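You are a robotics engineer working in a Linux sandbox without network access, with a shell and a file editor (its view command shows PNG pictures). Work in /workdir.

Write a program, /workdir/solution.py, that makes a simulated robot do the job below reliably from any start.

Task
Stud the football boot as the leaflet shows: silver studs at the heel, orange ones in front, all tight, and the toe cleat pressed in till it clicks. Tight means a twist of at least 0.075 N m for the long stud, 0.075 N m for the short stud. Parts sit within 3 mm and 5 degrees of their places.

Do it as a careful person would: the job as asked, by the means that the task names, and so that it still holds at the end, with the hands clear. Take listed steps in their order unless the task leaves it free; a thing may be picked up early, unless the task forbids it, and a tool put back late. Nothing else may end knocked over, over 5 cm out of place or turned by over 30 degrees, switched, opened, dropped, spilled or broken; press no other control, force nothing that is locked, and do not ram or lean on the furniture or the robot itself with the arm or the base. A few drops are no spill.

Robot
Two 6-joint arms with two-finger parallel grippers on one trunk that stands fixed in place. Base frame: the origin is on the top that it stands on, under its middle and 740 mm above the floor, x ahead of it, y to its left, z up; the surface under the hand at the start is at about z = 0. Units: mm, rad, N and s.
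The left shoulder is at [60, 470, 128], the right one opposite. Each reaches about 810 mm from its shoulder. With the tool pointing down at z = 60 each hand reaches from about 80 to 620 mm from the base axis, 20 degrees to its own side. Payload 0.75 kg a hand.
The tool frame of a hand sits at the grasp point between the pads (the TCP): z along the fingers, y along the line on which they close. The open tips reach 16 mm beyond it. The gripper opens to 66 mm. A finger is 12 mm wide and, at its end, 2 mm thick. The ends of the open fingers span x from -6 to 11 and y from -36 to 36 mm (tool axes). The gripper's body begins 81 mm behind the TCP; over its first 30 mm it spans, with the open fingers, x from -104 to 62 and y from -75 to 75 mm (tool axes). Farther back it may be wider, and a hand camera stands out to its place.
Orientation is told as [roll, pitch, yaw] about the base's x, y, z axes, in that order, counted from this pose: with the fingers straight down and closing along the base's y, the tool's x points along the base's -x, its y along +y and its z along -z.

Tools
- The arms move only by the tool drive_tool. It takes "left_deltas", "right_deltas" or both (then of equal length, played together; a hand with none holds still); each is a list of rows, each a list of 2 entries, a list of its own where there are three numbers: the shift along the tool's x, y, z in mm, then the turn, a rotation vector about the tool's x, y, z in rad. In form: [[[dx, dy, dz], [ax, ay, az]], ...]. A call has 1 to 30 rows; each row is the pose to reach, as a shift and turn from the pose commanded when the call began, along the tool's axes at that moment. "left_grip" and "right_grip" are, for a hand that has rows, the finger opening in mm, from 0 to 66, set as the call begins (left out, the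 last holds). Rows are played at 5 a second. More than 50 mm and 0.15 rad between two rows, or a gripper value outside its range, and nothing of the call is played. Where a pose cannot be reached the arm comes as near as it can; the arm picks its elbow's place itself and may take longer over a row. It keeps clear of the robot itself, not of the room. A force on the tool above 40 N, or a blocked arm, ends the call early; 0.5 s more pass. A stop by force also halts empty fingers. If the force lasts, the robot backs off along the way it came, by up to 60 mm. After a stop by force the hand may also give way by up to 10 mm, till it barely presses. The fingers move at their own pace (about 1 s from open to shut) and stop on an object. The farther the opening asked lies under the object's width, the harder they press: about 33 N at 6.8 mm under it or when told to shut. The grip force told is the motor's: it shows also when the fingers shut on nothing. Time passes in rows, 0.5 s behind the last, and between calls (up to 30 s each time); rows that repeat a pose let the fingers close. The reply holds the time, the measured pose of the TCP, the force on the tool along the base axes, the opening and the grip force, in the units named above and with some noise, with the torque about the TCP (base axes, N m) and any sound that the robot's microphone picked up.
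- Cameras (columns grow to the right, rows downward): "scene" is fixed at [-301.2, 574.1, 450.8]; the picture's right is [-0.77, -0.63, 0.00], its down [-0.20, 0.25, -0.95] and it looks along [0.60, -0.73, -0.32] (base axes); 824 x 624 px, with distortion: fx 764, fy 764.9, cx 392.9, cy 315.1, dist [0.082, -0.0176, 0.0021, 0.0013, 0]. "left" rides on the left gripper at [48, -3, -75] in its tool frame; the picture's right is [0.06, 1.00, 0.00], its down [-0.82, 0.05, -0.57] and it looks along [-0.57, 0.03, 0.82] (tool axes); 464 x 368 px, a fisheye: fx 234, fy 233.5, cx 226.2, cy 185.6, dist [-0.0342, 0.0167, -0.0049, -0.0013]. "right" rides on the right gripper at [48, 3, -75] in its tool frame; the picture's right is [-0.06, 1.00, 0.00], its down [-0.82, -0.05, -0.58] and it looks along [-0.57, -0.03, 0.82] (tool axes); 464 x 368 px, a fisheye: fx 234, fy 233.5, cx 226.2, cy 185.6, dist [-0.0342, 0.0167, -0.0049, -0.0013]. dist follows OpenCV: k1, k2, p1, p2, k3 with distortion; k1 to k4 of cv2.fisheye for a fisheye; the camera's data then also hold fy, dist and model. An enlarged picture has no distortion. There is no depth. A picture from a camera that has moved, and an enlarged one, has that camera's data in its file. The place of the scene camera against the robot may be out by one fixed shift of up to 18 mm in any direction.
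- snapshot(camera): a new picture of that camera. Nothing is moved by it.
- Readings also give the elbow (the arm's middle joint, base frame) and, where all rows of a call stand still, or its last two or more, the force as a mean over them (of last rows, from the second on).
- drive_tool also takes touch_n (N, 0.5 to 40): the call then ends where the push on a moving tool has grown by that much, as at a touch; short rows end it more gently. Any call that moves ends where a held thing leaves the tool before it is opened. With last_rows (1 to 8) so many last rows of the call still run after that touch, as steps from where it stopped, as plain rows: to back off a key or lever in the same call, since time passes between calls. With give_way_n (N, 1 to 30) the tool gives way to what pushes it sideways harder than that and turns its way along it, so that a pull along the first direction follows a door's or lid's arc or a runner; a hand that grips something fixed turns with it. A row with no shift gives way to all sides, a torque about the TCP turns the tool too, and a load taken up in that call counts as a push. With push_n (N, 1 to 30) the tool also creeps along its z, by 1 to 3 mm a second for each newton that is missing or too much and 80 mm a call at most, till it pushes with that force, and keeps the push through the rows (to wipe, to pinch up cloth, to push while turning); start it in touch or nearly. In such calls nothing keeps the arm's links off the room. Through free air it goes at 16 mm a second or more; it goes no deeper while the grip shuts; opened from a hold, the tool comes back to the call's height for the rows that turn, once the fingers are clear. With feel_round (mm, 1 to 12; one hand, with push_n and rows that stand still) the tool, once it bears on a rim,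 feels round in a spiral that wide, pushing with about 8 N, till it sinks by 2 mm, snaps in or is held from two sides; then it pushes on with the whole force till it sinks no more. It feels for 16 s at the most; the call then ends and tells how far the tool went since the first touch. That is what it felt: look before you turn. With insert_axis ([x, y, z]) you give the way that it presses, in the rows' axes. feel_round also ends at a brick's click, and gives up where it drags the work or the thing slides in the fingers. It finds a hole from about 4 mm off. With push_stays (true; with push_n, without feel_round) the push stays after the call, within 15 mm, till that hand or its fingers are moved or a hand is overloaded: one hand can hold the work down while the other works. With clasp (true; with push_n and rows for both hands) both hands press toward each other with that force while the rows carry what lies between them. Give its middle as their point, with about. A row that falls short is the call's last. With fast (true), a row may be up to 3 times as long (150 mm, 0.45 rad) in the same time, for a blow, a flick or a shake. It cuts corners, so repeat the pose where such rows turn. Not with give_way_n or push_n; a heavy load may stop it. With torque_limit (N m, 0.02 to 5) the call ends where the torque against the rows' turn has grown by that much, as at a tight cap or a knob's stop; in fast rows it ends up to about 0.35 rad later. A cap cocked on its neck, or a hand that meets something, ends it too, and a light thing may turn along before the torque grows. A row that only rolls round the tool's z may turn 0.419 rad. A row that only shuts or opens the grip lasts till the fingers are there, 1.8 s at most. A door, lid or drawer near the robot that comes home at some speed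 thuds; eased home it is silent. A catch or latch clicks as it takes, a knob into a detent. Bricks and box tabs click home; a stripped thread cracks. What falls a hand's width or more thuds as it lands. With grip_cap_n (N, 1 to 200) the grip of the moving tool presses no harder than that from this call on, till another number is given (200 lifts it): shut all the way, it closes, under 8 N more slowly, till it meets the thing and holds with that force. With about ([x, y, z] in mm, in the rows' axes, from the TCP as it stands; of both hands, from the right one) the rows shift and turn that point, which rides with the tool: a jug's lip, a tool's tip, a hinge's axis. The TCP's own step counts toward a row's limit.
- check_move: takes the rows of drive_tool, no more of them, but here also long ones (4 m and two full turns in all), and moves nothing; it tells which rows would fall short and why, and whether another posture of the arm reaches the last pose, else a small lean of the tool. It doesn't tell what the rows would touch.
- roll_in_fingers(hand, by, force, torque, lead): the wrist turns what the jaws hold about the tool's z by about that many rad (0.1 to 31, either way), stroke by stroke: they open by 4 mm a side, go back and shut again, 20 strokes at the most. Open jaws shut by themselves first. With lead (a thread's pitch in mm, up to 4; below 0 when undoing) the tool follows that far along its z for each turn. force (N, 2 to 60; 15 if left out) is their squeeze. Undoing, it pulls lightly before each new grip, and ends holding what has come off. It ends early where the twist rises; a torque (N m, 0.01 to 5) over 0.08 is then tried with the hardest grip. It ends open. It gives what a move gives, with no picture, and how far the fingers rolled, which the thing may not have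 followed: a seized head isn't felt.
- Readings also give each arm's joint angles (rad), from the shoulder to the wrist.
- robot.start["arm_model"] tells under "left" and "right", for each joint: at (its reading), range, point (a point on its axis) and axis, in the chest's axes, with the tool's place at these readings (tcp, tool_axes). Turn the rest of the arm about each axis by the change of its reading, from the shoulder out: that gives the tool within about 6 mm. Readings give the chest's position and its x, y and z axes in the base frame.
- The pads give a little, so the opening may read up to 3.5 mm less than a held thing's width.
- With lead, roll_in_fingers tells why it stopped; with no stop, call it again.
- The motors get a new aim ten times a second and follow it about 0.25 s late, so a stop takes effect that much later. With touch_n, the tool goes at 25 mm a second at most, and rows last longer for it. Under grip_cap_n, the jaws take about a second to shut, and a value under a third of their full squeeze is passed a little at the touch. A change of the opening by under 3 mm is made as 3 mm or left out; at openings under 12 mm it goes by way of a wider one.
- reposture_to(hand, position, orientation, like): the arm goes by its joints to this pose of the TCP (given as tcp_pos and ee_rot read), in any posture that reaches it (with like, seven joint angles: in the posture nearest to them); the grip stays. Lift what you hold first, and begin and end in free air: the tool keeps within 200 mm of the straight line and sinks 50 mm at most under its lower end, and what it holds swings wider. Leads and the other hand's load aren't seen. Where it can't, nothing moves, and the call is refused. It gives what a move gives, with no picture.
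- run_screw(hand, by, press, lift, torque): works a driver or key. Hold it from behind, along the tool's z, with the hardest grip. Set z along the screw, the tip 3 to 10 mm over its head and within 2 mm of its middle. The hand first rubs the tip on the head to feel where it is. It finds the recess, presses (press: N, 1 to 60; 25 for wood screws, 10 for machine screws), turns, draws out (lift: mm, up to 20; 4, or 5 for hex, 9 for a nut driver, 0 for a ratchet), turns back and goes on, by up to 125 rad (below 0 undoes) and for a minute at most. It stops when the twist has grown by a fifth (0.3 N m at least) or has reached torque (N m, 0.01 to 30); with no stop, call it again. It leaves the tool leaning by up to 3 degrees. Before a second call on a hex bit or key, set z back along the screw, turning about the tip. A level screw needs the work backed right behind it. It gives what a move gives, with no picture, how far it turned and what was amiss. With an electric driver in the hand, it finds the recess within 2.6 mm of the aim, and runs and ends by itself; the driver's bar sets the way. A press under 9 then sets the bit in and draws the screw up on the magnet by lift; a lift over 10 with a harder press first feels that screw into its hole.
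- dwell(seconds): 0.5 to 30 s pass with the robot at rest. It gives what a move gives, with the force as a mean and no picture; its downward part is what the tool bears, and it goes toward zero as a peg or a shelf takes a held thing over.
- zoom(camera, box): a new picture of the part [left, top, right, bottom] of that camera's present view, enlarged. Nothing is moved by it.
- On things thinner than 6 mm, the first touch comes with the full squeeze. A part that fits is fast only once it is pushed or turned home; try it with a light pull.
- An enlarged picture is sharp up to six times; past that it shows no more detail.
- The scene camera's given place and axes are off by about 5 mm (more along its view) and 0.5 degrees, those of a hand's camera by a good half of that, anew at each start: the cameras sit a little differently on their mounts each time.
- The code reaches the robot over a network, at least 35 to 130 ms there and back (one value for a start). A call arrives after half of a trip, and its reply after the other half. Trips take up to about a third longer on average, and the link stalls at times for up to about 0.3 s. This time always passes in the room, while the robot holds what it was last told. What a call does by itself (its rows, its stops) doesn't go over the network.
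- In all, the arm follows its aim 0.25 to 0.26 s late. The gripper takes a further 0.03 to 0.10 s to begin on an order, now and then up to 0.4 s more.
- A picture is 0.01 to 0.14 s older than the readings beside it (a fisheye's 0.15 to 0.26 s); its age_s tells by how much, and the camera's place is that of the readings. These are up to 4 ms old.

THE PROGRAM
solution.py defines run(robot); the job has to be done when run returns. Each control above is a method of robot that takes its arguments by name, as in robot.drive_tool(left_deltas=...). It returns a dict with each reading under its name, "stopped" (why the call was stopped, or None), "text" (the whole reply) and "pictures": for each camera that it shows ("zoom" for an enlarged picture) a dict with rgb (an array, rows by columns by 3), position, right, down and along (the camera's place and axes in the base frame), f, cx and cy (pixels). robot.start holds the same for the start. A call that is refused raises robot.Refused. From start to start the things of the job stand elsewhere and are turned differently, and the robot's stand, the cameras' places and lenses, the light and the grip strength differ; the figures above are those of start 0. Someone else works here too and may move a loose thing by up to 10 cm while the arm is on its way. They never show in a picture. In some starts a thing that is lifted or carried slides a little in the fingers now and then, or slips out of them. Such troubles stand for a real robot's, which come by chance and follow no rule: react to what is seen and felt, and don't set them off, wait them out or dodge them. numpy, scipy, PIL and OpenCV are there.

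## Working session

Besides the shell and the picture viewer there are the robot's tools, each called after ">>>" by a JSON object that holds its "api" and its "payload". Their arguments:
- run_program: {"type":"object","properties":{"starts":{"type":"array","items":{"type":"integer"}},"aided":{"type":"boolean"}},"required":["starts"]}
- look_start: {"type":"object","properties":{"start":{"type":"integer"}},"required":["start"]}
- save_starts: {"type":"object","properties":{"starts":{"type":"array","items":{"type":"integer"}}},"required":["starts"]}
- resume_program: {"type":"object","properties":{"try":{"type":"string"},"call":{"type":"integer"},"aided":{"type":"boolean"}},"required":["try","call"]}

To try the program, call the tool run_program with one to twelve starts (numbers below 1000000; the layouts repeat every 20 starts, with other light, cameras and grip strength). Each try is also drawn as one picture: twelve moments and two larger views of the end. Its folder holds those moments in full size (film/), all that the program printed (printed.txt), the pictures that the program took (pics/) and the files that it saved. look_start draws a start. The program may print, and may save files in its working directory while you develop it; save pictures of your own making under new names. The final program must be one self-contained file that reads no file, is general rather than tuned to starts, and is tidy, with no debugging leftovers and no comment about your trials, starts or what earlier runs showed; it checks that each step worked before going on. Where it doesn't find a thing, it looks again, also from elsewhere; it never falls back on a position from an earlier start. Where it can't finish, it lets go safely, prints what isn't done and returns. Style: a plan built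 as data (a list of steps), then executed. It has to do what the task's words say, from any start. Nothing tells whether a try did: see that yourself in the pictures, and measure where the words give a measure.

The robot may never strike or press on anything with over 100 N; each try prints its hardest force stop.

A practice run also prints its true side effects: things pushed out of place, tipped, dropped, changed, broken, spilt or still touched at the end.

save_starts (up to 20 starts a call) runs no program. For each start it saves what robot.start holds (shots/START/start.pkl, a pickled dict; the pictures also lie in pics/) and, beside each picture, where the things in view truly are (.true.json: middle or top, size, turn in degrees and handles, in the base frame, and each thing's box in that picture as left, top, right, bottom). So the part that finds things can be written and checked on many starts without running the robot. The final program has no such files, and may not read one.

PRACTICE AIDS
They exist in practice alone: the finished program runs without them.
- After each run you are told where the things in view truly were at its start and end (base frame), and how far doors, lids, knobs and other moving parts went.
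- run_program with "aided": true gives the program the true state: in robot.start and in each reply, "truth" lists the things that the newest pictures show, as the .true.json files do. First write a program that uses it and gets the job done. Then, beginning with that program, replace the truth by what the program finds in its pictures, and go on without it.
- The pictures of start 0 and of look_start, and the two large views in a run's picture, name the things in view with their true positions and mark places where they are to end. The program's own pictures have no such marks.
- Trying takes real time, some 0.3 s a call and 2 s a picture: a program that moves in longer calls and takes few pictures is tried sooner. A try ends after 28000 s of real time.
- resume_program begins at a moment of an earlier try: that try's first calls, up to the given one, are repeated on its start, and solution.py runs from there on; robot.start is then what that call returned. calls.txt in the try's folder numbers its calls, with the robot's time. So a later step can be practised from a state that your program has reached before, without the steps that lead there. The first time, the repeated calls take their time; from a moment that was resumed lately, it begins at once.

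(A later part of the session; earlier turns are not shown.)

```bash
cd /workdir && wc -l src/*.py && cat src/1_core.py
```

```text
  374 src/1_core.py
  203 src/2_things.py
  406 src/3_hands.py
  470 src/4_job.py
 1453 total
"""Stud a football boot: silver studs at the heel, orange ones in front, then the toe cleat.

Each hand's camera is calibrated on its own fingertips. The boot, the kit board and the parts are then located by
fitting models of their edges to its pictures. The job is a list of steps (make_plan), each due while its subject is
in a certain state; a step that fails one of its checks is taken up again.
"""
import re
from contextlib import suppress
from copy import copy
from itertools import combinations, permutations
from typing import NamedTuple

import cv2
import numpy as np
from scipy.interpolate import CubicSpline
from scipy.linalg import block_diag
from scipy.spatial import ConvexHull
from scipy.spatial.transform import Rotation

# ----------------------------------------------------------------- geometry

DOWN = np.diag([-1.0, 1.0, -1.0, 1.0])


def shift(x=0.0, y=0.0, z=0.0):
    T = np.eye(4)
    T[:3, 3] = x, y, z
    return T


def turn(x=0.0, y=0.0, z=0.0):
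    T = np.eye(4)
    T[:3, :3] = cv2.Rodrigues(np.array([x, y, z], float))[0]
    return T


def pose_of(step):
    return shift(*step[:3]) @ turn(*step[3:])


def step_of(T):
    return np.r_[T[:3, 3], Rotation.from_matrix(T[:3, :3]).as_rotvec()]


def inverse(T):
    return np.linalg.inv(T)


def apply(T, points):
    return np.asarray(points, float) @ T[:3, :3].T + T[:3, 3]


def frame(axes, origin):
    u, _, vt = np.linalg.svd(np.array(axes, float).T)
    T = shift(*origin)
    T[:3, :3] = u @ vt
    return T


def unit(v):
    return v / np.linalg.norm(v, axis=-1, keepdims=True)


def wrap(angle, period=2 * np.pi):
    return (angle + period / 2) % period - period / 2


def heading(T):
    return np.arctan2(T[1, 0], T[0, 0])


def up(height, pose):
    return shift(0, 0, height) @ pose


def upright(pose):
    return shift(*pose[:3, 3]) @ turn(0, 0, heading(pose))


def circle(radius, z, count=36):
    a = np.arange(count) * 2 * np.pi / count
    return np.c_[radius * np.cos(a), radius * np.sin(a), np.full(count, z)]


def rectangle(half_x, half_y, z):
    return np.array([[half_x, half_y, z], [-half_x, half_y, z], [-half_x, -half_y, z], [half_x, -half_y, z]], float)


def loop(knots, z):
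    """A smooth closed curve through level points."""
    curve = CubicSpline(range(len(knots) + 1), knots + knots[:1], bc_type="periodic")(np.arange(0, len(knots), 0.125))
    return np.c_[curve, np.full(len(curve), z)]


def spread_of(*sigmas):
    return np.diag(np.square(sigmas))


def eye_of(T):
    return inverse(T)[:3, 3]


class Solid:
    """A convex body."""

    def __init__(self, *points):
        hull = ConvexHull(np.vstack(points))
        self.points = hull.points[hull.vertices]
        self.planes = np.unique(hull.equations.round(5), axis=0)

    def moved(self, T):
        solid = copy(self)
        solid.points, solid.planes = apply(T, self.points), self.planes @ inverse(T)
        return solid

    def heights(self, points):
        return points @ self.planes[:, :3].T + self.planes[:, 3]

    def distance(self, points):
        return self.heights(points).max(-1)

    def hides(self, points, eye, margin):
        rate = (eye - points) @ self.planes[:, :3].T + 1e-9
        crossing = (margin - self.heights(points)) / rate
        return np.where(rate < 0, crossing, 0).max(1) < np.where(rate > 0, crossing, 1).min(1)

    def outline(self, eye):
        along = unit(unit(self.points - eye).mean(0))
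        right = unit(np.cross(along, [0.31, 0.93, 0.2]))
        seen = (self.points - eye) @ np.array([right, np.cross(along, right), along]).T
        return self.points[ConvexHull(seen[:, :2] / np.maximum(seen[:, 2:], 1e-3)).vertices[::-1]]


FAINT = 9


class Edges:
    """Points on a model's edges, each with its tangent and the colour change expected across it.

    Seen from the camera the inside lies to the left of the tangent. A colour of zero accepts any change.
    Edges of one kind share a tag; those tagged FAINT don't show before every background.
    """

    def __init__(self, points=(), tangents=(), colours=(), tags=()):
        self.points, self.tangents, self.colours = (np.reshape(a, (-1, 3)) for a in (points, tangents, colours))
        self.tags = np.array(tags, int)

    @staticmethod
    def along(corners, colour=(0, 0, 0), spacing=1.0, tag=0, closed=True):
        corners = np.asarray(corners, float)
        path = np.vstack([corners, corners[:1]]) if closed else corners
        sides = np.diff(path, axis=0)
        ends = np.r_[0, np.cumsum(np.linalg.norm(sides, axis=1))]
        count = max(1, int(round(ends[-1] / spacing)))
        at = (np.arange(count) + 0.5) * ends[-1] / count
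        i = np.searchsorted(ends, at) - 1
        tangents = unit(sides[i])
        return Edges(path[i] + tangents * (at - ends[i])[:, None], tangents, [colour] * count, [tag] * count)

    def __add__(self, other):
        return Edges(*(np.concatenate([getattr(self, k), getattr(other, k)])
                       for k in ("points", "tangents", "colours", "tags")))

    def __len__(self):
        return len(self.tags)

    def only(self, keep):
        return Edges(self.points[keep], self.tangents[keep], self.colours[keep], self.tags[keep])

    def moved(self, T):
        return Edges(apply(T, self.points), self.tangents @ T[:3, :3].T, self.colours, self.tags)

    def unhidden(self, solids, eye, margin):
        keep = np.ones(len(self), bool)
        for solid in solids:
            keep &= ~solid.hides(self.points, eye, margin)
        return self.only(keep)


# ----------------------------------------------------------------- pictures

class Picture:
    def __init__(self, data):
        self.rgb = np.asarray(data["rgb"], np.float32)
        self.focal = np.array([data["f"], data.get("fy", data["f"])], float)
        self.centre = np.array([data["cx"], data["cy"]], float) - 0.5
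        self.fisheye = np.array(data["dist"], float) if data.get("model") == "fisheye" else None
        self.read_pose = frame([data["right"], data["down"], data["along"]], data["position"])

    def pixels(self, points):
        xy, z = points[..., :2], points[..., 2:]
        if self.fisheye is None:
            return xy / np.maximum(z, 1e-3) * self.focal + self.centre
        r = np.linalg.norm(xy, axis=-1, keepdims=True) + 1e-9
        angle = np.minimum(np.arctan2(r, z), 1.4)
        return xy / r * angle * np.polyval([*self.fisheye[::-1], 1], angle ** 2) * self.focal + self.centre

    def inside(self, uv, border=3):
        size = np.array(self.rgb.shape[1::-1])
        ok = ((uv >= border) & (uv <= size - 1 - border)).all(-1)
        if self.fisheye is not None:
            ok &= np.linalg.norm(uv - self.centre, axis=-1) < 0.49 * size[0] - border
        return ok

    def sample(self, uv):
        uv = uv.astype(np.float32)
        return cv2.remap(self.rgb, uv[..., 0], uv[..., 1], cv2.INTER_LINEAR)

    def top_view(self, T, centre, half, pitch):
        """The picture laid out on the level plane through centre, and the place of each of its cells."""
        steps = np.arange(-half, half + pitch / 2, pitch)
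        grid = np.stack(np.broadcast_arrays(steps[None, :], steps[:, None], 0.0), -1) + centre
        uv = self.pixels(apply(T, grid))
        return self.sample(uv) * self.inside(uv)[..., None], grid

    def in_view(self, edges, T):
        return edges.only(self.inside(self.pixels(apply(T, edges.points))))

    def project(self, edges, T):
        uv = self.pixels(apply(T, edges.points))
        tangent = unit(self.pixels(apply(T, edges.points + 0.1 * edges.tangents)) - uv + 1e-12)
        return uv, tangent, np.c_[-tangent[:, 1], tangent[:, 0]]

    def search(self, edges, T, spread, stride):
        """Try the steps that the prior allows, stride px apart, for the few that lay the edges best on the picture."""
        edges = self.in_view(edges, T)
        if len(edges) < 6:
            return [np.zeros(6)]
        edges = edges.only(slice(None, None, len(edges) // 200 + 1))
        uv, _, normals = self.project(edges, T)
        root = np.linalg.cholesky(spread + 1e-12 * np.eye(6))
        moves = np.array([self.pixels(apply(T @ pose_of(0.01 * step), edges.points)) - uv for step in root.T]) * 100
        modes, sizes, _ = np.linalg.svd(moves.reshape(6, -1) / np.sqrt(len(uv)), full_matrices=False)
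        counts = np.minimum(3 * sizes[:4] / stride, (28, 28, 6, 2)).astype(int)
        cells = np.stack(np.meshgrid(*[np.arange(-n, n + 1) for n in counts]), -1).reshape(-1, 4)
        tries = (cells * stride / sizes[:4] @ modes[:, :4].T).astype(np.float32)
        cells, tries = (a[np.linalg.norm(tries, axis=1) < 3.5] for a in (cells, tries))
        sharp = cv2.GaussianBlur(self.rgb, (0, 0), 0.7 * stride) - cv2.GaussianBlur(self.rgb, (0, 0), 2 * stride)
        slopes = np.stack([np.gradient(sharp, axis=1), np.gradient(sharp, axis=0)], -1) * 3 * stride
        score = -0.004 * len(uv) * (tries ** 2).sum(1)
        for place, normal, colour, move in zip(uv, normals, edges.colours, moves.transpose(1, 0, 2)):
            u, v = np.clip(np.rint(place + tries @ move).astype(int), 0, np.array(sharp.shape[1::-1]) - 1).T
            change = slopes[v, u] @ normal
            response = change @ colour if colour.any() else np.sqrt((change ** 2).mean(1))
            score += np.tanh(np.maximum(response, -3) / 15)
        steps = []
        while len(steps) < 3 and np.isfinite(score).any():
            steps.append(root @ tries[score.argmax()])
            score[np.linalg.norm(cells - cells[score.argmax()], axis=1) < 2.5] = -np.inf
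        return steps

    def trace(self, edges, T, reach):
        """Search across each model edge for the picture's edge: its place, normal and strength."""
        uv, tangent, normal = self.project(edges, T)
        offsets = np.arange(-reach - 3, reach + 3.01, 0.5)
        line = uv[:, None] + normal[:, None] * offsets[None, :, None]
        profile = sum(self.sample(line + k * tangent[:, None]) for k in (-1, 0, 1)) / 3
        slope = 2 * np.gradient(cv2.GaussianBlur(profile, (9, 1), 1.6), axis=1)
        response = np.where(edges.colours.any(1)[:, None], np.einsum("nsc,nc->ns", slope, edges.colours),
                            np.sqrt((slope ** 2).mean(2)))
        peak = (response >= np.roll(response, 1, 1)) & (response > np.roll(response, -1, 1)) & (response > 0)
        merit = np.where(peak & (np.abs(offsets) <= reach), response * np.exp(-(offsets / reach) ** 2), 0)
        best, rows = np.clip(merit.argmax(1), 1, len(offsets) - 2), np.arange(len(uv))
        a, b, c = (response[rows, best + k] for k in (-1, 0, 1))
        found = offsets[best] + 0.5 * np.clip(0.5 * (a - c) / np.minimum(a - 2 * b + c, -1e-6), -0.5, 0.5)
        strength = np.where((merit.max(1) > 0) & self.inside(uv), b, 0)
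        return uv + normal * found[:, None], normal, strength

    def settle(self, points, found, normal, trust, T, spread, step, tolerances, tags=None, bloom=0.7):
        """The step of the pose T that brings model points onto lines of the picture, its covariance, the misses.

        Light and blur move an edge, so all lines of one tag may lie off by a common amount (about bloom px).
        """
        groups = np.zeros((len(points), 0)) if tags is None else tags[:, None] == np.unique(tags)
        prior = block_diag(np.linalg.inv(spread), np.eye(groups.shape[1]) * 10 / bloom ** 2)
        x = np.r_[step, np.zeros(groups.shape[1])]

        def misses(s):
            return ((self.pixels(apply(T @ pose_of(s), points)) - found) * normal).sum(1) + groups @ x[6:]
        for tolerance in tolerances:
            miss = misses(x[:6])
            J = np.column_stack([(misses(x[:6] + d) - miss) / d.sum() for d in np.diag([1e-2] * 3 + [1e-4] * 3)]
                                + [groups])
            weight = trust / (1 + (miss / tolerance) ** 2) ** 2
            information = prior + J.T @ (J * weight[:, None])
            x = x - np.linalg.solve(information, prior @ x + J.T @ (weight * miss))
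        return x[:6], np.linalg.inv(information)[:6, :6], misses(x[:6])

    def fit(self, model, T, spread, reaches, step=np.zeros(6), noise=1.0, bloom=0.7):
        """Fit the pose T @ pose_of(step) to the edges that model(pose) lists; spread is the step's prior."""
        result = Fit(step, spread, Edges(), np.zeros(0, bool))
        for reach in reaches:
            pose = T @ pose_of(result.step)
            edges = self.in_view(model(pose), pose)
            if len(edges) < 6:
                return Fit(step, spread, Edges(), np.zeros(0, bool))
            found, normal, strength = self.trace(edges, pose, reach)
            trust = np.clip(strength / 4 - 0.25, 0, 1) / noise ** 2
            *solution, miss = self.settle(edges.points, found, normal, trust, T, spread, result.step,
                                          reach * np.array([1.5, 0.7, 0.4]), edges.tags, bloom)
            result = Fit(*solution, edges, (np.abs(miss) < noise) & (strength > 2))
        return result

    def match(self, model, T, spread, bloom=0.7):
        """Search widely, fit each find and keep the best."""
        stride, reaches, noise = (3.5, (7, 4, 3), 1.5) if self.fisheye is None else (1.5, (4, 2.5, 2), 0.8)
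        fits = [self.fit(model, T, spread, reaches, step, noise, bloom)
                for step in self.search(model(T), T, spread, stride)]
        return max(fits, key=lambda fit: fit.share() - 0.004 * fit.step @ np.linalg.solve(spread, fit.step))


class Fit(NamedTuple):
    step: np.ndarray
    spread: np.ndarray
    edges: Edges
    met: np.ndarray

    def share(self):
        """The part of the edges in view that the picture shows where the model has them."""
        missed = np.where(self.edges.tags == FAINT, 0.3, 1)[~self.met].sum()
        return self.met.sum() / max(self.met.sum() + missed, 12)


# ----------------------------------------------------------------- arms

JOINTS = [0, 1, 3, 4, 5, 6]


class Kinematics:
    """An arm's joints, from the shoulder out. The last one counts as the tool turns about its z."""

    def __init__(self, start, side):
        model = start["arm_model"][side]
        chest = frame(start["chest axes"], start["chest position"])
        self.home = chest @ frame(model["tool_axes"], model["tcp"])
        self.points = apply(chest, model["point"])[JOINTS]
        axes = unit(np.array(model["axis"])[JOINTS] @ chest[:3, :3].T)
        self.sense = np.r_[np.ones(5), np.sign(axes[5] @ self.home[:3, 2])]
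        self.axes = axes * self.sense[:, None]
        self.zero = np.array(model["at"])[JOINTS] * self.sense
        self.limits = np.sort(np.array(model["range"])[JOINTS] * self.sense[:, None])

    def chain(self, q):
        """The tool's pose and each joint's point and axis."""
        T, points, axes = np.eye(4), [], []
        for point, axis, angle in zip(self.points, self.axes, q - self.zero):
            points.append(apply(T, point))
            axes.append(T[:3, :3] @ axis)
            link = turn(*(axis * angle))
            link[:3, 3] = point - link[:3, :3] @ point
            T = T @ link
        return T @ self.home, np.array(points), np.array(axes)

    def forward(self, q):
        return self.chain(q)[0]

    def twists(self, q, T):
        """How the hand moves for each joint, as steps in the frame T."""
        _, points, axes = self.chain(q)
        R = T[:3, :3]
        return np.vstack([(np.cross(axes, T[:3, 3] - points) @ R).T, (axes @ R).T])

    def solve(self, goal, seed):
        """Joint angles near the seed that reach the goal, or None."""
        q = np.array(seed, float)
        for _ in range(40):
            T = self.forward(q)
            error = step_of(inverse(T) @ goal)
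            if np.abs(error[:3]).max() < 1e-3 and np.abs(error[3:]).max() < 1e-5:
                return q
            dq = np.linalg.lstsq(self.twists(q, T), error, rcond=None)[0]
            q += dq * min(1.0, 0.5 / np.abs(dq).max())
            q[2] = max(q[2], 0.05)
        return None
```

```bash
cd /workdir && cat src/2_things.py
```

```text
# ----------------------------------------------------------------- things

UNKNOWN, CALIBRATED, KNOWN, LOST = "not located", "calibrated", "located", "not found"
LOOSE, STANDING, FAST, CHECKED = "not put in", "not fastened", "fastened but not checked", "done"


class Setback(Exception):
    """A check failed; the step has to be taken up again."""


class Stopped(Setback):
    """Something kept the hand from getting to its goal."""


class Shape:
    """A stud or the cleat. Its frame lies under the middle of its head, z up; the shank reaches below.

    grips gives the hand's yaws for each width between flats, turns the yaws in which the part fits a hole.
    """

    def __init__(self, solids, shank, grips, turns, colour=(0, 0, 0), creases=()):
        self.solids, self.shank, self.colour, self.creases = solids, shank, colour, creases
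        self.grips, self.turns = grips, turns
        self.depth = -shank.points[:, 2].min()

    def edges(self, eye, spacing=0.6, tag=0):
        edges = sum((Edges.along(solid.outline(eye), self.colour, spacing, tag) for solid in self.solids), Edges())
        edges = edges.only(np.array([~solid.hides(edges.points, 2 * edges.points - eye, -0.1)
                                     for solid in self.solids]).all(0))
        for corners in self.creases:
            edges += Edges.along(corners, spacing=spacing, tag=tag + 1, closed=len(corners) > 2)
        return edges.unhidden(self.solids, eye, -0.1)


def hexagon(z):
    return circle(9.27, z, 6)


HEX_GRIPS = {16.0: np.arange(6) * np.pi / 3}
ANY_TURN = np.arange(24) * np.pi / 12
THREAD = Solid(circle(2.5, 0, 8), circle(2.5, -7, 8))
COLLAR = Solid(hexagon(0), hexagon(8.9))
LONG_STUD = Shape([COLLAR, Solid(circle(7.6, 8.9), circle(6.45, 15.65), [[0, 0, 17]])], THREAD, HEX_GRIPS, ANY_TURN,
                  creases=[hexagon(8.9), circle(7.6, 8.95), circle(6.45, 15.65),
                           *np.stack([hexagon(0), hexagon(8.9)], 1)])
SHORT_STUD = Shape([COLLAR, Solid(circle(7.6, 8.9), circle(5.8, 11), circle(3.6, 12), [[0, 0, 12.6]])],
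                   THREAD, HEX_GRIPS, ANY_TURN, colour=(-0.7, 1, 0), creases=[hexagon(8.9)])
CLEAT = Shape([Solid(rectangle(12.55, 5.05, 1), rectangle(12.55, 5.05, 9), rectangle(9.05, 5.05, 14.2),
                     rectangle(11.85, 5.95, 1.7), rectangle(11.85, 5.95, 8.8), rectangle(8.7, 5.95, 13.5))],
              Solid(rectangle(9, 3.5, 1), rectangle(9, 3.5, -5)),
              {11.7: (0, np.pi), 24.9: (-np.pi / 2, np.pi / 2)}, (0, np.pi), colour=(0.7, 0, -0.7),
              creases=[[[x, -5, z], [x, 5, z]] for x, z in ((-12.55, 9), (-9.05, 14.2), (9.05, 14.2), (12.55, 9))])

# Places on the boot: x toward the toe, z = 0 on top of the sockets.
SOCKETS = np.array([[-96.7, 20.9, 0], [-96.7, -21.1, 0], [21.85, 30.55, 0], [21.85, -31.45, 0],
                    [71.3, 27.4, 0], [71.3, -34.6, 0]])
SLOT = shift(111.1, -6.6, -2.9) @ turn(0, 0, np.pi / 2)
SOLE = -8.2
THREAD_START = 5.0
BOOT_HEIGHT = 163.0


class Boot:
    """The boot, sole up on its stand."""

    CONES = [Solid(circle(9, 0) + place, circle(13.2, SOLE) + place) for place in SOCKETS]
    WELT = loop([[-138.6, -0.2], [-136.2, -15.5], [-123, -31.9], [-95.1, -39.1], [-60, -38.7], [-20, -37.8],
                 [20.1, -48.8], [67.5, -54.5], [104.6, -47.9], [128.3, -31.6], [137.3, -9], [128.3, 17], [102, 36.7],
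                 [62.4, 49], [25, 49.7], [-12.5, 43.4], [-55, 39.8], [-99.9, 40.2], [-124.6, 30.6], [-136.1, 15.9]],
                -13.75)
    BODY = [Solid(*[half[::4] * [1, 1, 0] + [0, 0, z] for z in (SOLE, -BOOT_HEIGHT)])
            for half in (WELT[WELT[:, 0] < -5], WELT[WELT[:, 0] > -25])]
    SOLIDS = BODY + CONES + [Solid(rectangle(130, 60, 20 - BOOT_HEIGHT), rectangle(130, 60, -BOOT_HEIGHT))]
    name, bloom = "boot", 1.5

    def __init__(self):
        self.pose, self.state = shift(260, 0, BOOT_HEIGHT), UNKNOWN

    def focus(self, side):
        return self.pose[:3, 3]

    def edges(self, eye):
        welt = Edges.along(self.WELT, (-0.6, -0.6, -0.6), 3.0, tag=FAINT)
        toward = eye - welt.points
        inward = np.cross(welt.tangents, toward)[:, 2] / toward[:, 2]
        edges = welt.only((inward > -0.05) & (inward < 0.9) & (np.linalg.norm(toward, axis=1) < 200))
        edges += Edges.along(apply(SLOT, rectangle(11.7, 5.7, 0)), (-0.6, -0.6, -0.6), 1.5, tag=2)
        edges += Edges.along(apply(SLOT, rectangle(10.65, 4.65, 0)), (0.6, 0.6, 0.6), 1.5, tag=3)
        for place, cone in zip(SOCKETS, self.CONES):
            spacing = np.linalg.norm(eye - place) / 110
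            edges += Edges.along(circle(5.1, 0) + place, (0, 0, 1), spacing)
            edges += Edges.along(cone.outline(eye), (0.7, 0, -1), 1.5 * spacing, tag=1)
        return edges.unhidden(self.CONES, eye, -0.1)

    @staticmethod
    def marks(picture, T):
        """Places on the sole's level that look like an empty socket or an orange stud."""
        view, grid = picture.top_view(T, np.zeros(3), 330, 1.0)
        dy, dx = np.mgrid[-17:18, -17:18]
        radius, angle = np.hypot(dx, dy), np.arctan2(dy, dx)

        def mean(image, mask):
            return cv2.filter2D(image, -1, (mask / mask.sum()).astype(np.float32))

        def dent(image, core, inner, outer):
            """How far a disc stays below the ring around it, where that is lowest."""
            arcs = [(radius > inner) & (radius < outer) & (np.cos(angle - a) > 0.87) for a in np.arange(8) * np.pi / 4]
            return np.min([mean(image, arc) for arc in arcs], 0) - mean(image, radius < core)
        red, green, blue = np.log(view + 15).transpose(2, 0, 1)
        score = np.maximum(0.5 * dent(blue, 3.5, 5.6, 7.8), 2 * dent(green - red, 6.5, 14, 17.5))
        peaks = (score == cv2.dilate(score, np.ones((15, 15)))) & (score > 0.33)
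        return grid[peaks][np.argsort(-score[peaks])[:12]]

    def guesses(self, picture, T):
        """Where the boot may be: lists of points on it and of the points on the old level that they appear at."""
        marks = self.marks(picture, T)
        seen, model = marks[:, 0] + 1j * marks[:, 1], SOCKETS[:, 0] + 1j * SOCKETS[:, 1]
        found = {}
        for s0, s1 in permutations(seen, 2):
            for m0, m1 in combinations(model, 2):
                factor = (s1 - s0) / (m1 - m0)
                apart = np.abs((factor * (model - m0) + s0)[:, None] - seen)
                near = apart.min(1) < 8
                if 0.82 < abs(factor) < 1.2 and near.sum() >= 3:
                    key = tuple(np.flatnonzero(near)), tuple(apart.argmin(1)[near])
                    found[key] = (1 - (apart.min(1)[near] / 9) ** 2).sum()
        return [(SOCKETS[list(i)], marks[list(j)]) for i, j in sorted(found, key=found.get, reverse=True)[:4]]


BLOCK_TOP = 20.0
BLOCKS = {"left": (np.array([0.0, 215.0, 0.0]), 60.0, 25.0), "right": (np.array([-10.0, -232.5, 0.0]), 80.0, 47.5)}


class Kit:
    """The mat with its two wooden blocks."""

    SOLIDS = [Solid(rectangle(x, y, 0) + middle, rectangle(x, y, BLOCK_TOP) + middle)
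              for middle, x, y in BLOCKS.values()]
    SOLIDS.append(Solid(rectangle(120, 300, 0), rectangle(120, 300, 6)))
    name, bloom = "kit board", 0.7

    def __init__(self):
        self.pose, self.state = shift(270, 0, 0), UNKNOWN

    def focus(self, side):
        return apply(self.pose, BLOCKS[side][0] + [0, 0, BLOCK_TOP])

    def edges(self, eye):
        middle, half_x, half_y = BLOCKS["left" if eye[1] > 0 else "right"]
        mat = Edges.along(rectangle(120, 300, 6), (1, 0, 0), 8.0, tag=1)
        turned_away = np.cross(mat.tangents, eye - mat.points)[:, 2] > 0
        return (Edges.along(rectangle(half_x, half_y, BLOCK_TOP) + middle, (-1, 0, 0), 3.0)
                + mat.only(turned_away & (np.linalg.norm(mat.points - middle, axis=1) < 200)))

    def guesses(self, picture, T):
        middle, half_x, half_y = BLOCKS["left" if eye_of(T)[1] > 0 else "right"]
        view, grid = picture.top_view(T, middle + [0, 0, BLOCK_TOP], 300, 2.0)
        red, green = np.log(view[..., 0] + 15), np.log(view[..., 1] + 15)
        warmth = np.clip(red - green, -0.4, 0.4) + 0.3 * np.maximum(red, 4.4)
        dy, dx = np.mgrid[-52:53, -52:53] * 2.0
        best = (-np.inf,)
        for angle in np.radians(np.arange(-40, 41, 4)):
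            along, across = dx * np.cos(angle) + dy * np.sin(angle), dy * np.cos(angle) - dx * np.sin(angle)
            out = np.maximum(np.abs(along) - half_x, np.abs(across) - half_y)
            wood, mat = (out < 0) & (out > -14), (out > 0) & (out < 14)
            score = cv2.filter2D(warmth, -1, (wood / wood.sum() - mat / mat.sum()).astype(np.float32))
            best = max(best, (score.max(), angle, score.argmax()))
        corners = rectangle(half_x, half_y, 0)
        return [(corners + middle + [0, 0, BLOCK_TOP],
                 apply(turn(0, 0, best[1]), corners) + grid.reshape(-1, 3)[best[2]])]


class Place:
    """A hole or spot on the boot or the kit, and how far above it a part's head comes to rest."""

    def __init__(self, thing, local, rest=0.0):
        self.thing, self.local, self.rest = thing, local, rest

    @property
    def pose(self):
        return self.thing.pose @ self.local


class Part:
    """A loose part, the thing or hand that holds it, and the seats on the boot that it is meant for."""

    def __init__(self, name, shape, hole, seats):
        self.name, self.shape, self.hole, self.seats = name, shape, hole, seats
        self.holder, self.local = hole.thing, hole.local
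        self.state, self.seat, self.stopover, self.width = LOOSE, None, None, None

    @property
    def pose(self):
        return self.holder.pose @ self.local

    def solids(self):
        return [solid.moved(self.pose) for solid in self.shape.solids]

    def lose(self, how):
        self.holder, self.local, self.state = self.hole.thing, self.hole.local, UNKNOWN
        return Setback(f"the {self.name} {how}")
```

```bash
cd /workdir && cat src/3_hands.py
```

```text
# ----------------------------------------------------------------- hands

TIP = np.array([0.0, 0.0, 16.0])
FINGERTIP = np.array([[12.2, 12.9, -9], [7.3, 1.55, 16], [7.3, -0.1, 16], [-2.7, -0.1, 16], [-11.8, 2.4, -9]])
PAD_MIDDLE = 2.3
STILL = [[0.0, 0.0, 0.0], [0.0, 0.0, 0.0]]
WRIST = np.array([0.0, 0.0, -200.0])
REACH = 597.0

FINGER = ((16, (-2.7, 7.3), (0, 1.6)), (-9, (-11.8, 12.2), (1.5, 13)),
          (-45, (-27, 27), (2, 22)), (-67, (-21, 21), (3, 22)))
KNUCKLE = ((-46, (0, 28), (8, 22)), (-80, (0, 28), (2, 24)))
RAIL = Solid(rectangle(22, 60, -73.5), rectangle(22, 60, -80))


def finger_solids(gap):
    """What hides things from the hand's camera. A section is its z and its spans in x and, from the pad, in y."""
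    return [RAIL] + [Solid([[x, side * (gap / 2 + y), z] for z, xs, ys in sections for x in xs for y in ys])
                     for side in (1, -1) for sections in (FINGER, KNUCKLE)]


def finger_edges(gap):
    """The outline of both fingertips as the hand's camera sees it."""
    edges = Edges()
    for side in (1, -1):
        corners = ((FINGERTIP + [0, gap / 2, 0]) * [1, side, 1])[::side]
        for a, b in zip(corners, corners[1:]):
            trim = 0.3 * unit(b - a)
            edges += Edges.along([a + trim, b - trim], (0.6, 0.6, 0.6), 0.4 if a[2] == b[2] else 2.0, closed=False)
    return edges


def box_points(*spans):
    axes = [np.linspace(low, high, int((high - low) / 14) + 2) for low, high in spans]
    return np.stack(np.meshgrid(*axes), -1).reshape(-1, 3)


HAND_BODY = np.vstack([box_points((-12, 12), (-30, 30), (-25, -9)), box_points((-27, 27), (-42, 42), (-67, -45)),
                       box_points((-31, 31), (-75, 75), (-111, -67)), box_points((30, 62), (-12, 12), (-111, -71)),
                       box_points((-118, -40), (-22, 22), (-145, -95)), box_points((-40, 40), (-40, 40), (-230, -111))])


class Hand:
    """An arm with its gripper and camera. q holds the joint readings, pose is where the tool is reckoned to be."""

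    def __init__(self, robot, side, sounds):
        self.robot, self.side, self.sounds = robot, side, sounds
        self.arm = Kinematics(robot.start, side)
        self.shoulder = self.arm.points[1]
        self.bias, self.sag, self.friction = np.zeros(12), np.zeros(6), np.ones(6)
        self.note(robot.start)
        self.last_seen = self.q
        self.aim, self.aim_exact = self.arm.forward(self.q), False
        self.lens = Picture(robot.start["pictures"][side])
        self.mount = inverse(self.aim) @ self.lens.read_pose
        self.name, self.state = side + " hand", UNKNOWN

    def call(self, control, **arguments):
        """Use one of the robot's controls, and listen for a catch that takes or lets go."""
        reply = getattr(self.robot, control)(**arguments)
        self.sounds += re.findall("snap|click|pop", str(reply.get("heard")))
        return reply

    def note(self, reply):
        read = shift(*reply[self.side + "_tcp_pos"])
        read[:3, :3] = Rotation.from_euler("xyz", reply[self.side + "_ee_rot"]).as_matrix()
        joints = np.array(reply[self.side + "_joint angles"])[JOINTS] * self.arm.sense
        q = self.arm.solve(read @ DOWN, joints)
        self.q = q if q is not None and np.abs(q - joints).max() < 0.02 else joints
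        self.gap = reply[self.side + "_finger_gap"]
        self.reply = reply

    @property
    def offset(self):
        return self.bias[:6] + self.bias[6:]

    @property
    def pose(self):
        return self.arm.forward(self.q + self.offset)

    def joints_for(self, pose, seed):
        q = self.arm.solve(pose, seed + self.offset)
        return None if q is None else q - self.offset

    def stretch(self, pose):
        return np.linalg.norm(apply(pose, WRIST) - self.shoulder)

    def posture(self, pose, margin=0.12):
        """Joint readings for a pose in the arm's usual posture, or None where it is out of range."""
        if self.stretch(pose) > REACH + 4:
            return None
        toward, home = apply(pose, WRIST) - self.shoulder, self.arm.home[:3, 3] - self.shoulder
        seed = self.arm.zero.copy()
        seed[0] += wrap(np.arctan2(toward[1], toward[0]) - np.arctan2(home[1], home[0])) * self.arm.axes[0, 2]
        seed[1:5] = 0.2, 1.3, 0.0, 1.6
        T, _, axes = self.arm.chain(seed)
        seed[5] += Rotation.from_matrix(pose[:3, :3] @ T[:3, :3].T).as_rotvec() @ axes[5]
        q = self.joints_for(pose, seed)
        if q is None:
            return None
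        q[5] = wrap(q[5])
        within = (q > self.arm.limits[:, 0] + margin) & (q < self.arm.limits[:, 1] - margin)
        return q if within.all() and q[4] > 0.35 and 0.35 < q[2] < 2.6 else None

    def drawn_in(self, pose):
        """The pose, shifted level toward the shoulder as far as the arm's length demands."""
        arm = apply(pose, WRIST) - self.shoulder
        over = np.linalg.norm(arm[:2]) - np.sqrt(max(REACH ** 2 - arm[2] ** 2, 0))
        return shift(*-unit(arm[:2]) * max(over, 0)) @ pose

    def send(self, rows, grip=None, **options):
        """One call of the drive. The rows count from the commanded pose, which is kept track of."""
        options[self.side + "_deltas"] = rows
        if grip is not None:
            options[self.side + "_grip"] = float(grip)
        self.note(self.call("drive_tool", **options))
        self.aim = self.aim @ pose_of(np.ravel(rows[-1]))
        if self.reply["stopped"] or "push_n" in options or "out of reach" in self.reply["text"]:
            self.aim, self.aim_exact = self.arm.forward(self.q), False
        return self.reply["stopped"]

    def renew_aim(self):
        """In free air, command the present pose outright, so that later rows count from a pose known exactly."""
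        if self.aim_exact:
            return
        aim = self.arm.forward(self.q)
        angles = Rotation.from_matrix((aim @ DOWN)[:3, :3]).as_euler("xyz")
        with suppress(self.robot.Refused):
            self.note(self.call("reposture_to", hand=self.side, position=aim[:3, 3].tolist(),
                                orientation=angles.tolist(), like=self.reply[self.side + "_joint angles"]))
            self.aim, self.aim_exact = aim, True

    def grip(self, opening, rows=2):
        self.send([STILL] * rows, opening)

    def drive(self, aims, **options):
        """Play joint aims as rows, in as many calls as they need."""
        poses = [self.aim]
        for q in aims:
            start = poses[-1]
            step = step_of(inverse(start) @ self.arm.forward(q))
            parts = int(max(np.linalg.norm(step[:3]) / 48, np.linalg.norm(step[3:]) / 0.145)) + 1
            poses += [start @ pose_of(step * (k + 1) / parts) for k in range(parts)]
        for first in range(1, len(poses), 30):
            steps = [step_of(inverse(self.aim) @ pose) for pose in poses[first:first + 30]]
            stopped = self.send([step.reshape(2, 3).tolist() for step in steps], **options)
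            if stopped:
                raise Stopped(stopped)

    def play(self, q):
        """How far each joint stays behind its aim; the shoulder's friction grows with the load."""
        arm = apply(self.arm.forward(q), WRIST) - self.shoulder
        return self.friction * [2.0, max(0.045 * np.linalg.norm(arm[:2]), 13), 8.0, 3.0, 4.5, 2.5] * 1e-3

    def follow(self, path, free=True, **options):
        """Go along joint readings. The aims allow for each joint's sag and play, which free moves teach."""
        aims, start, last, sense = [], self.q, self.q, np.zeros(6)
        for q in path:
            moving = np.abs(q - last) > 6e-4
            sense, last = np.where(moving, np.sign(q - last), sense), np.where(moving, q, last)
            aims.append(q - self.sag + sense * self.play(q))
        self.drive(aims + [aims[-1]] * (1 + (len(path) > 1)) + [path[-1] - self.sag] * 3, **options)
        if not free:
            return
        miss = self.q - path[-1]
        if not self.aim_exact:
            self.aim = self.arm.forward(path[-1] - self.sag + 0.7 * miss)
        elif np.abs(self.q - start).max() > 0.4:
            self.sag += 0.8 * miss
        else:
            self.sag += 0.35 * miss
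            self.friction = np.clip(self.friction * (1 - 0.15 * sense * miss / self.play(self.q)), 0.5, 1.5)

    def line(self, goal, stride=25.0, seed=None):
        path = [self.q if seed is None else seed]
        start = self.arm.forward(path[0] + self.offset)
        step = step_of(inverse(start) @ goal)
        count = int(max(np.linalg.norm(step[:3]) / stride, np.linalg.norm(step[3:]) / 0.1)) + 1
        for k in range(1, count + 1):
            path.append(self.joints_for(start @ pose_of(step * k / count), path[-1]))
            if path[-1] is None or (path[-1] < self.arm.limits[:, 0]).any() or (path[-1] > self.arm.limits[:, 1]).any():
                raise Setback("a pose is out of reach")
        return path[1:]

    def move(self, goal, stride=25.0, **options):
        self.follow(self.line(goal, stride), **options)

    def miss(self, goal):
        return apply(self.pose, TIP) - apply(goal, TIP)

    def trim(self, goal, **options):
        """Make up a small miss of the fingertips with the joints that have little play."""
        tip, joints = self.pose @ shift(*TIP), [0, 2, 4, 5]
        error = step_of(inverse(tip) @ goal @ shift(*TIP))
        change = np.zeros(6)
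        change[joints] = np.linalg.solve(self.arm.twists(self.q + self.offset, tip)[np.ix_([0, 1, 2, 5], joints)],
                                         error[[0, 1, 2, 5]])
        rows = int(np.linalg.norm(error[:3]) / 2.5) + 1
        self.follow([self.q + change * (k + 1) / rows for k in range(rows)], **options)

    def settle(self, goal, within):
        """Move to just above the goal, and correct by the readings till the fingertips are that near."""
        for _ in range(6):
            miss = np.linalg.norm(self.miss(goal) * [1, 1, 0.7])
            error = step_of(inverse(self.pose) @ goal)
            if miss > 6 or np.linalg.norm(error[3:5]) > 0.04:
                self.move(up(2.5, goal), 12.0)
            elif miss > within or abs(error[5]) > 0.04:
                self.trim(goal)
            else:
                break
        if np.linalg.norm(self.miss(goal)) > 4.5:
            raise Stopped(f"the {self.name} does not get to its place")

    def bear_down(self, share, **options):
        """Let the shoulder's aim sink by a share of its play: the hand then follows what draws it down."""
        aim = self.q - self.sag
        aim[1] += share * self.play(self.q)[1]
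        self.drive([aim, aim], **options)

    def roll(self, to, rate=0.41, wait=2, sink=0.0, **options):
        """Turn only the wrist's last joint, after some rows of waiting for the fingers."""
        angle = to - self.q[5] - step_of(inverse(self.arm.forward(self.q)) @ self.aim)[5]
        count = min(int(abs(angle) / rate) + 1, 29 - wait)
        rows = [[[0.0, 0.0, sink * k / count], [0.0, 0.0, angle * k / count]] for k in range(1, count + 1)]
        return self.send([STILL] * wait + rows + rows[-1:], **options)

    def picture(self, around=None, size=45):
        """A picture of the hand's camera, enlarged around a point of the tool frame if one is given."""
        if around is None:
            return Picture(self.call("snapshot", camera=self.side)["pictures"][self.side])
        centre = self.lens.pixels(apply(inverse(self.mount), around))
        u, v = np.clip(centre, size, np.array(self.lens.rgb.shape[1::-1]) - size).astype(int).tolist()
        box = [u - size, v - size, u + size, v + size]
        return Picture(self.call("zoom", camera=self.side, box=box)["pictures"]["zoom"])

    def calibrate(self):
        """Find where the camera sits on the hand, from the outline of the open fingertips."""
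        edges = finger_edges(self.gap).moved(shift(*-TIP))
        T = inverse(self.mount) @ shift(*TIP)
        along = np.r_[unit(self.mount[:3, 3] - TIP), 0, 0, 0]
        spread = spread_of(3.2, 3.2, 3.2, 0.005, 0.005, 0.005) + 6 ** 2 * np.outer(along, along)
        fit = self.picture().match(lambda pose: edges, T, spread, 0.5)
        shares = [fit.share()]
        for side in (1, -1):
            T = T @ pose_of(fit.step)
            picture = self.picture(apply(self.mount @ T, [2, side * self.gap / 2, -8]))
            fit = picture.fit(lambda pose: edges, T, fit.spread + spread * 0.05 * (side > 0), (9, 5, 3), noise=1.5)
            shares.append(fit.share())
        if min(shares) < 0.7:
            return False
        self.mount = shift(*TIP) @ inverse(T @ pose_of(fit.step))
        return True


# ----------------------------------------------------------------- what is where

class World:
    """The parts, and a Kalman filter over the arms' joint offsets (lasting and passing) and the things' poses."""

    PASSING = np.array([0.004, 0.008, 0.008, 0.008, 0.008, 0.008])

    def __init__(self, robot):
        self.sounds = []
        self.left, self.right = self.hands = Hand(robot, "left", self.sounds), Hand(robot, "right", self.sounds)
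        self.boot, self.kit = self.things = Boot(), Kit()
        self.states = {self.left: slice(0, 12), self.right: slice(12, 24),
                       self.boot: slice(24, 30), self.kit: slice(30, 36)}
        arm = [0.015, 0.025, 0.025, 0.04, 0.04, 0.04, *self.PASSING]
        self.spread = spread_of(*arm, *arm, 0, 0, 1.5, 0.02, 0.02, 0, 0, 0, 0.3, 0.002, 0.002, 0)
        self.sockets = [Place(self.boot, shift(*socket), THREAD_START) for socket in SOCKETS]
        kinds = (("silver stud", LONG_STUD, [(-30, 215), (30, 215)], self.sockets[:2]),
                 ("orange stud", SHORT_STUD, [(-10, -260), (45, -260), (-10, -205), (45, -205)], self.sockets[2:]),
                 ("toe cleat", CLEAT, [(-65, -232.5)], [Place(self.boot, SLOT, 1.0)]))
        self.parts = [Part(name, shape, Place(self.kit, shift(*hole, BLOCK_TOP)), seats)
                      for name, shape, holes, seats in kinds for hole in holes]

    def held(self, hand):
        return next((part for part in self.parts if part.holder is hand), None)

    def latched(self):
        return bool(self.sounds) and self.sounds[-1] != "pop"

    def loosen(self, thing, shift_mm, turn_rad, tilt=0.1):
        state = self.states[thing]
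        tilt *= thing is self.boot
        self.spread[state, state] += spread_of(shift_mm, shift_mm, tilt * min(shift_mm, 10), tilt * min(turn_rad, 0.1),
                                               tilt * min(turn_rad, 0.1), turn_rad)

    def age(self, hand):
        travel = np.abs(hand.q - hand.last_seen) @ [1, 1, 1, 0.5, 0.5, 0.15]
        keep = np.exp(-travel / 0.8 - 0.01)
        passing = slice(self.states[hand].start + 6, self.states[hand].stop)
        hand.bias[6:] *= keep
        self.spread[passing] *= keep
        self.spread[:, passing] *= keep
        self.spread[passing, passing] += spread_of(*self.PASSING) * (1 - keep ** 2)
        hand.last_seen = hand.q

    def predict(self, hand, thing):
        """The thing's pose before the hand's camera, its covariance, and how it depends on the filter's state."""
        H = np.zeros((6, 36))
        H[:, self.states[thing]] = np.eye(6)
        H[:, self.states[hand]] = np.tile(-hand.arm.twists(hand.q + hand.offset, thing.pose), 2)
        return inverse(hand.pose @ hand.mount) @ thing.pose, H @ self.spread @ H.T, H

    def absorb(self, hand, thing, fit):
        T, S, H = self.predict(hand, thing)
        seen = T @ pose_of(fit.step)
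        gain = self.spread @ H.T @ np.linalg.inv(S)
        self.spread = self.spread - gain @ (S - fit.spread) @ gain.T
        for _ in range(3):
            change = gain @ step_of(inverse(self.predict(hand, thing)[0]) @ seen)
            for each in self.hands:
                each.bias += change[self.states[each]]
            for each in self.things:
                each.pose = each.pose @ pose_of(change[self.states[each]])

    def visible(self, hand, thing):
        """The model of a thing's edges, less those that the fingers or other things hide."""
        to_camera = inverse(hand.pose @ hand.mount)
        near = [solid.moved(inverse(hand.mount)) for solid in finger_solids(hand.gap)]
        near += [solid.moved(to_camera) for part in self.parts if part.holder is hand for solid in part.solids()]
        if thing is self.kit and self.boot.state == KNOWN:
            near += [solid.moved(to_camera @ self.boot.pose) for solid in Boot.BODY]
        own = {part: [solid.moved(part.local) for solid in part.shape.solids + [part.shape.shank]]
               for part in self.parts if part.holder is thing and part.state not in (UNKNOWN, LOST)}

        def model(pose):
            eye = eye_of(pose)
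            edges = thing.edges(eye).unhidden(sum(own.values(), []), eye, 1.5)
            for part in own:
                distance = np.linalg.norm(eye - part.local[:3, 3])
                if any(part.shape.colour) and part.state != STANDING and distance < 330:
                    outline = part.shape.edges(apply(inverse(part.local), eye), distance / 90, tag=4).moved(part.local)
                    edges += outline.unhidden([own[other][0] for other in own if other is not part], eye, 1.5)
            return edges.moved(pose).unhidden(near, np.zeros(3), 0.8).moved(inverse(pose))
        return model

    def track(self, hand, thing, picture, least):
        """Correct the thing's place and the arm's offsets by a picture; False if it is not where it was."""
        self.age(hand)
        T, S, _ = self.predict(hand, thing)
        fit = picture.match(self.visible(hand, thing), T, S, thing.bloom)
        if fit.share() < least or fit.met.sum() < 15 or fit.step @ np.linalg.solve(S, fit.step) > 14:
            return False
        self.absorb(hand, thing, fit)
        return True

    def find(self, hand, thing, picture):
        """Look for the thing anywhere in a picture."""
        self.age(hand)
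        old_pose, old_spread = thing.pose, self.spread.copy()
        old_view = self.predict(hand, thing)[0]
        self.loosen(thing, 40, 0.3)
        best = (35, None)
        for points, seen in thing.guesses(picture, old_view):
            a, b = (p[:, 0] + 1j * p[:, 1] for p in (points, seen))
            angle = np.angle(np.vdot(a - a.mean(), b - b.mean()))
            thing.pose = old_pose @ shift(*seen.mean(0)) @ turn(0, 0, angle) @ shift(*-points.mean(0))
            T, S, _ = self.predict(hand, thing)
            pixels, normals = picture.pixels(apply(old_view, seen)), np.tile(np.eye(2), (len(points), 1))
            step, rough, _ = picture.settle(np.repeat(points, 2, 0), np.repeat(pixels, 2, 0), normals, 0.05, T, S,
                                            np.zeros(6), (50, 20, 10))
            model = self.visible(hand, thing)
            start = T @ pose_of(step)
            step = step_of(pose_of(step) @ pose_of(picture.search(model(start), start, rough, 1.5)[0]))
            fit = picture.fit(model, T, S, (4, 3, 2.5, 2), step, 0.8, thing.bloom)
            merit = fit.met.sum() - (~fit.met).sum()
            if fit.share() > 0.7 and merit > best[0]:
                best = merit, thing.pose, fit
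        if best[1] is None:
            thing.pose, self.spread = old_pose, old_spread
            return False
        thing.pose = best[1]
        self.absorb(hand, thing, best[2])
        thing.state = KNOWN
        return True

    def measure(self, hand, part, picture, spread):
        """Fit a part to an enlarged picture. Gives its pose in its holder's frame, and the share of edges met."""
        fingers = [solid.moved(inverse(hand.mount)) for solid in finger_solids(hand.gap)]

        def model(pose):
            return part.shape.edges(eye_of(pose)).moved(pose).unhidden(fingers, np.zeros(3), 0.4).moved(inverse(pose))
        T = inverse(hand.pose @ hand.mount) @ part.pose
        fit = picture.match(model, T, spread, 2.5)
        if not len(fit.edges):
            return part.local, 0.0
        within = apply(T @ pose_of(fit.step), 0.8 * fit.edges.points + [0, 0, 1.5])
        body = picture.sample(picture.pixels(within)[None])[0]
        coloured = body @ part.shape.colour <= -0.05 * body.sum(1) * any(part.shape.colour)
        return part.local @ pose_of(fit.step), fit.share() * (coloured.mean() > 0.25)

    def clearance(self, pose, but=None):
        """How far the hand's body stays from everything else."""
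        points = apply(pose, HAND_BODY)
        gaps = [points[:, 2].min() - 6]
        for thing in self.things:
            local = apply(inverse(thing.pose), points)
            gaps += [solid.distance(local).min() for solid in thing.SOLIDS]
        gaps += [solid.distance(points).min() for part in self.parts
                 if part is not but and part.holder not in self.hands for solid in part.solids()]
        return min(gaps)
```

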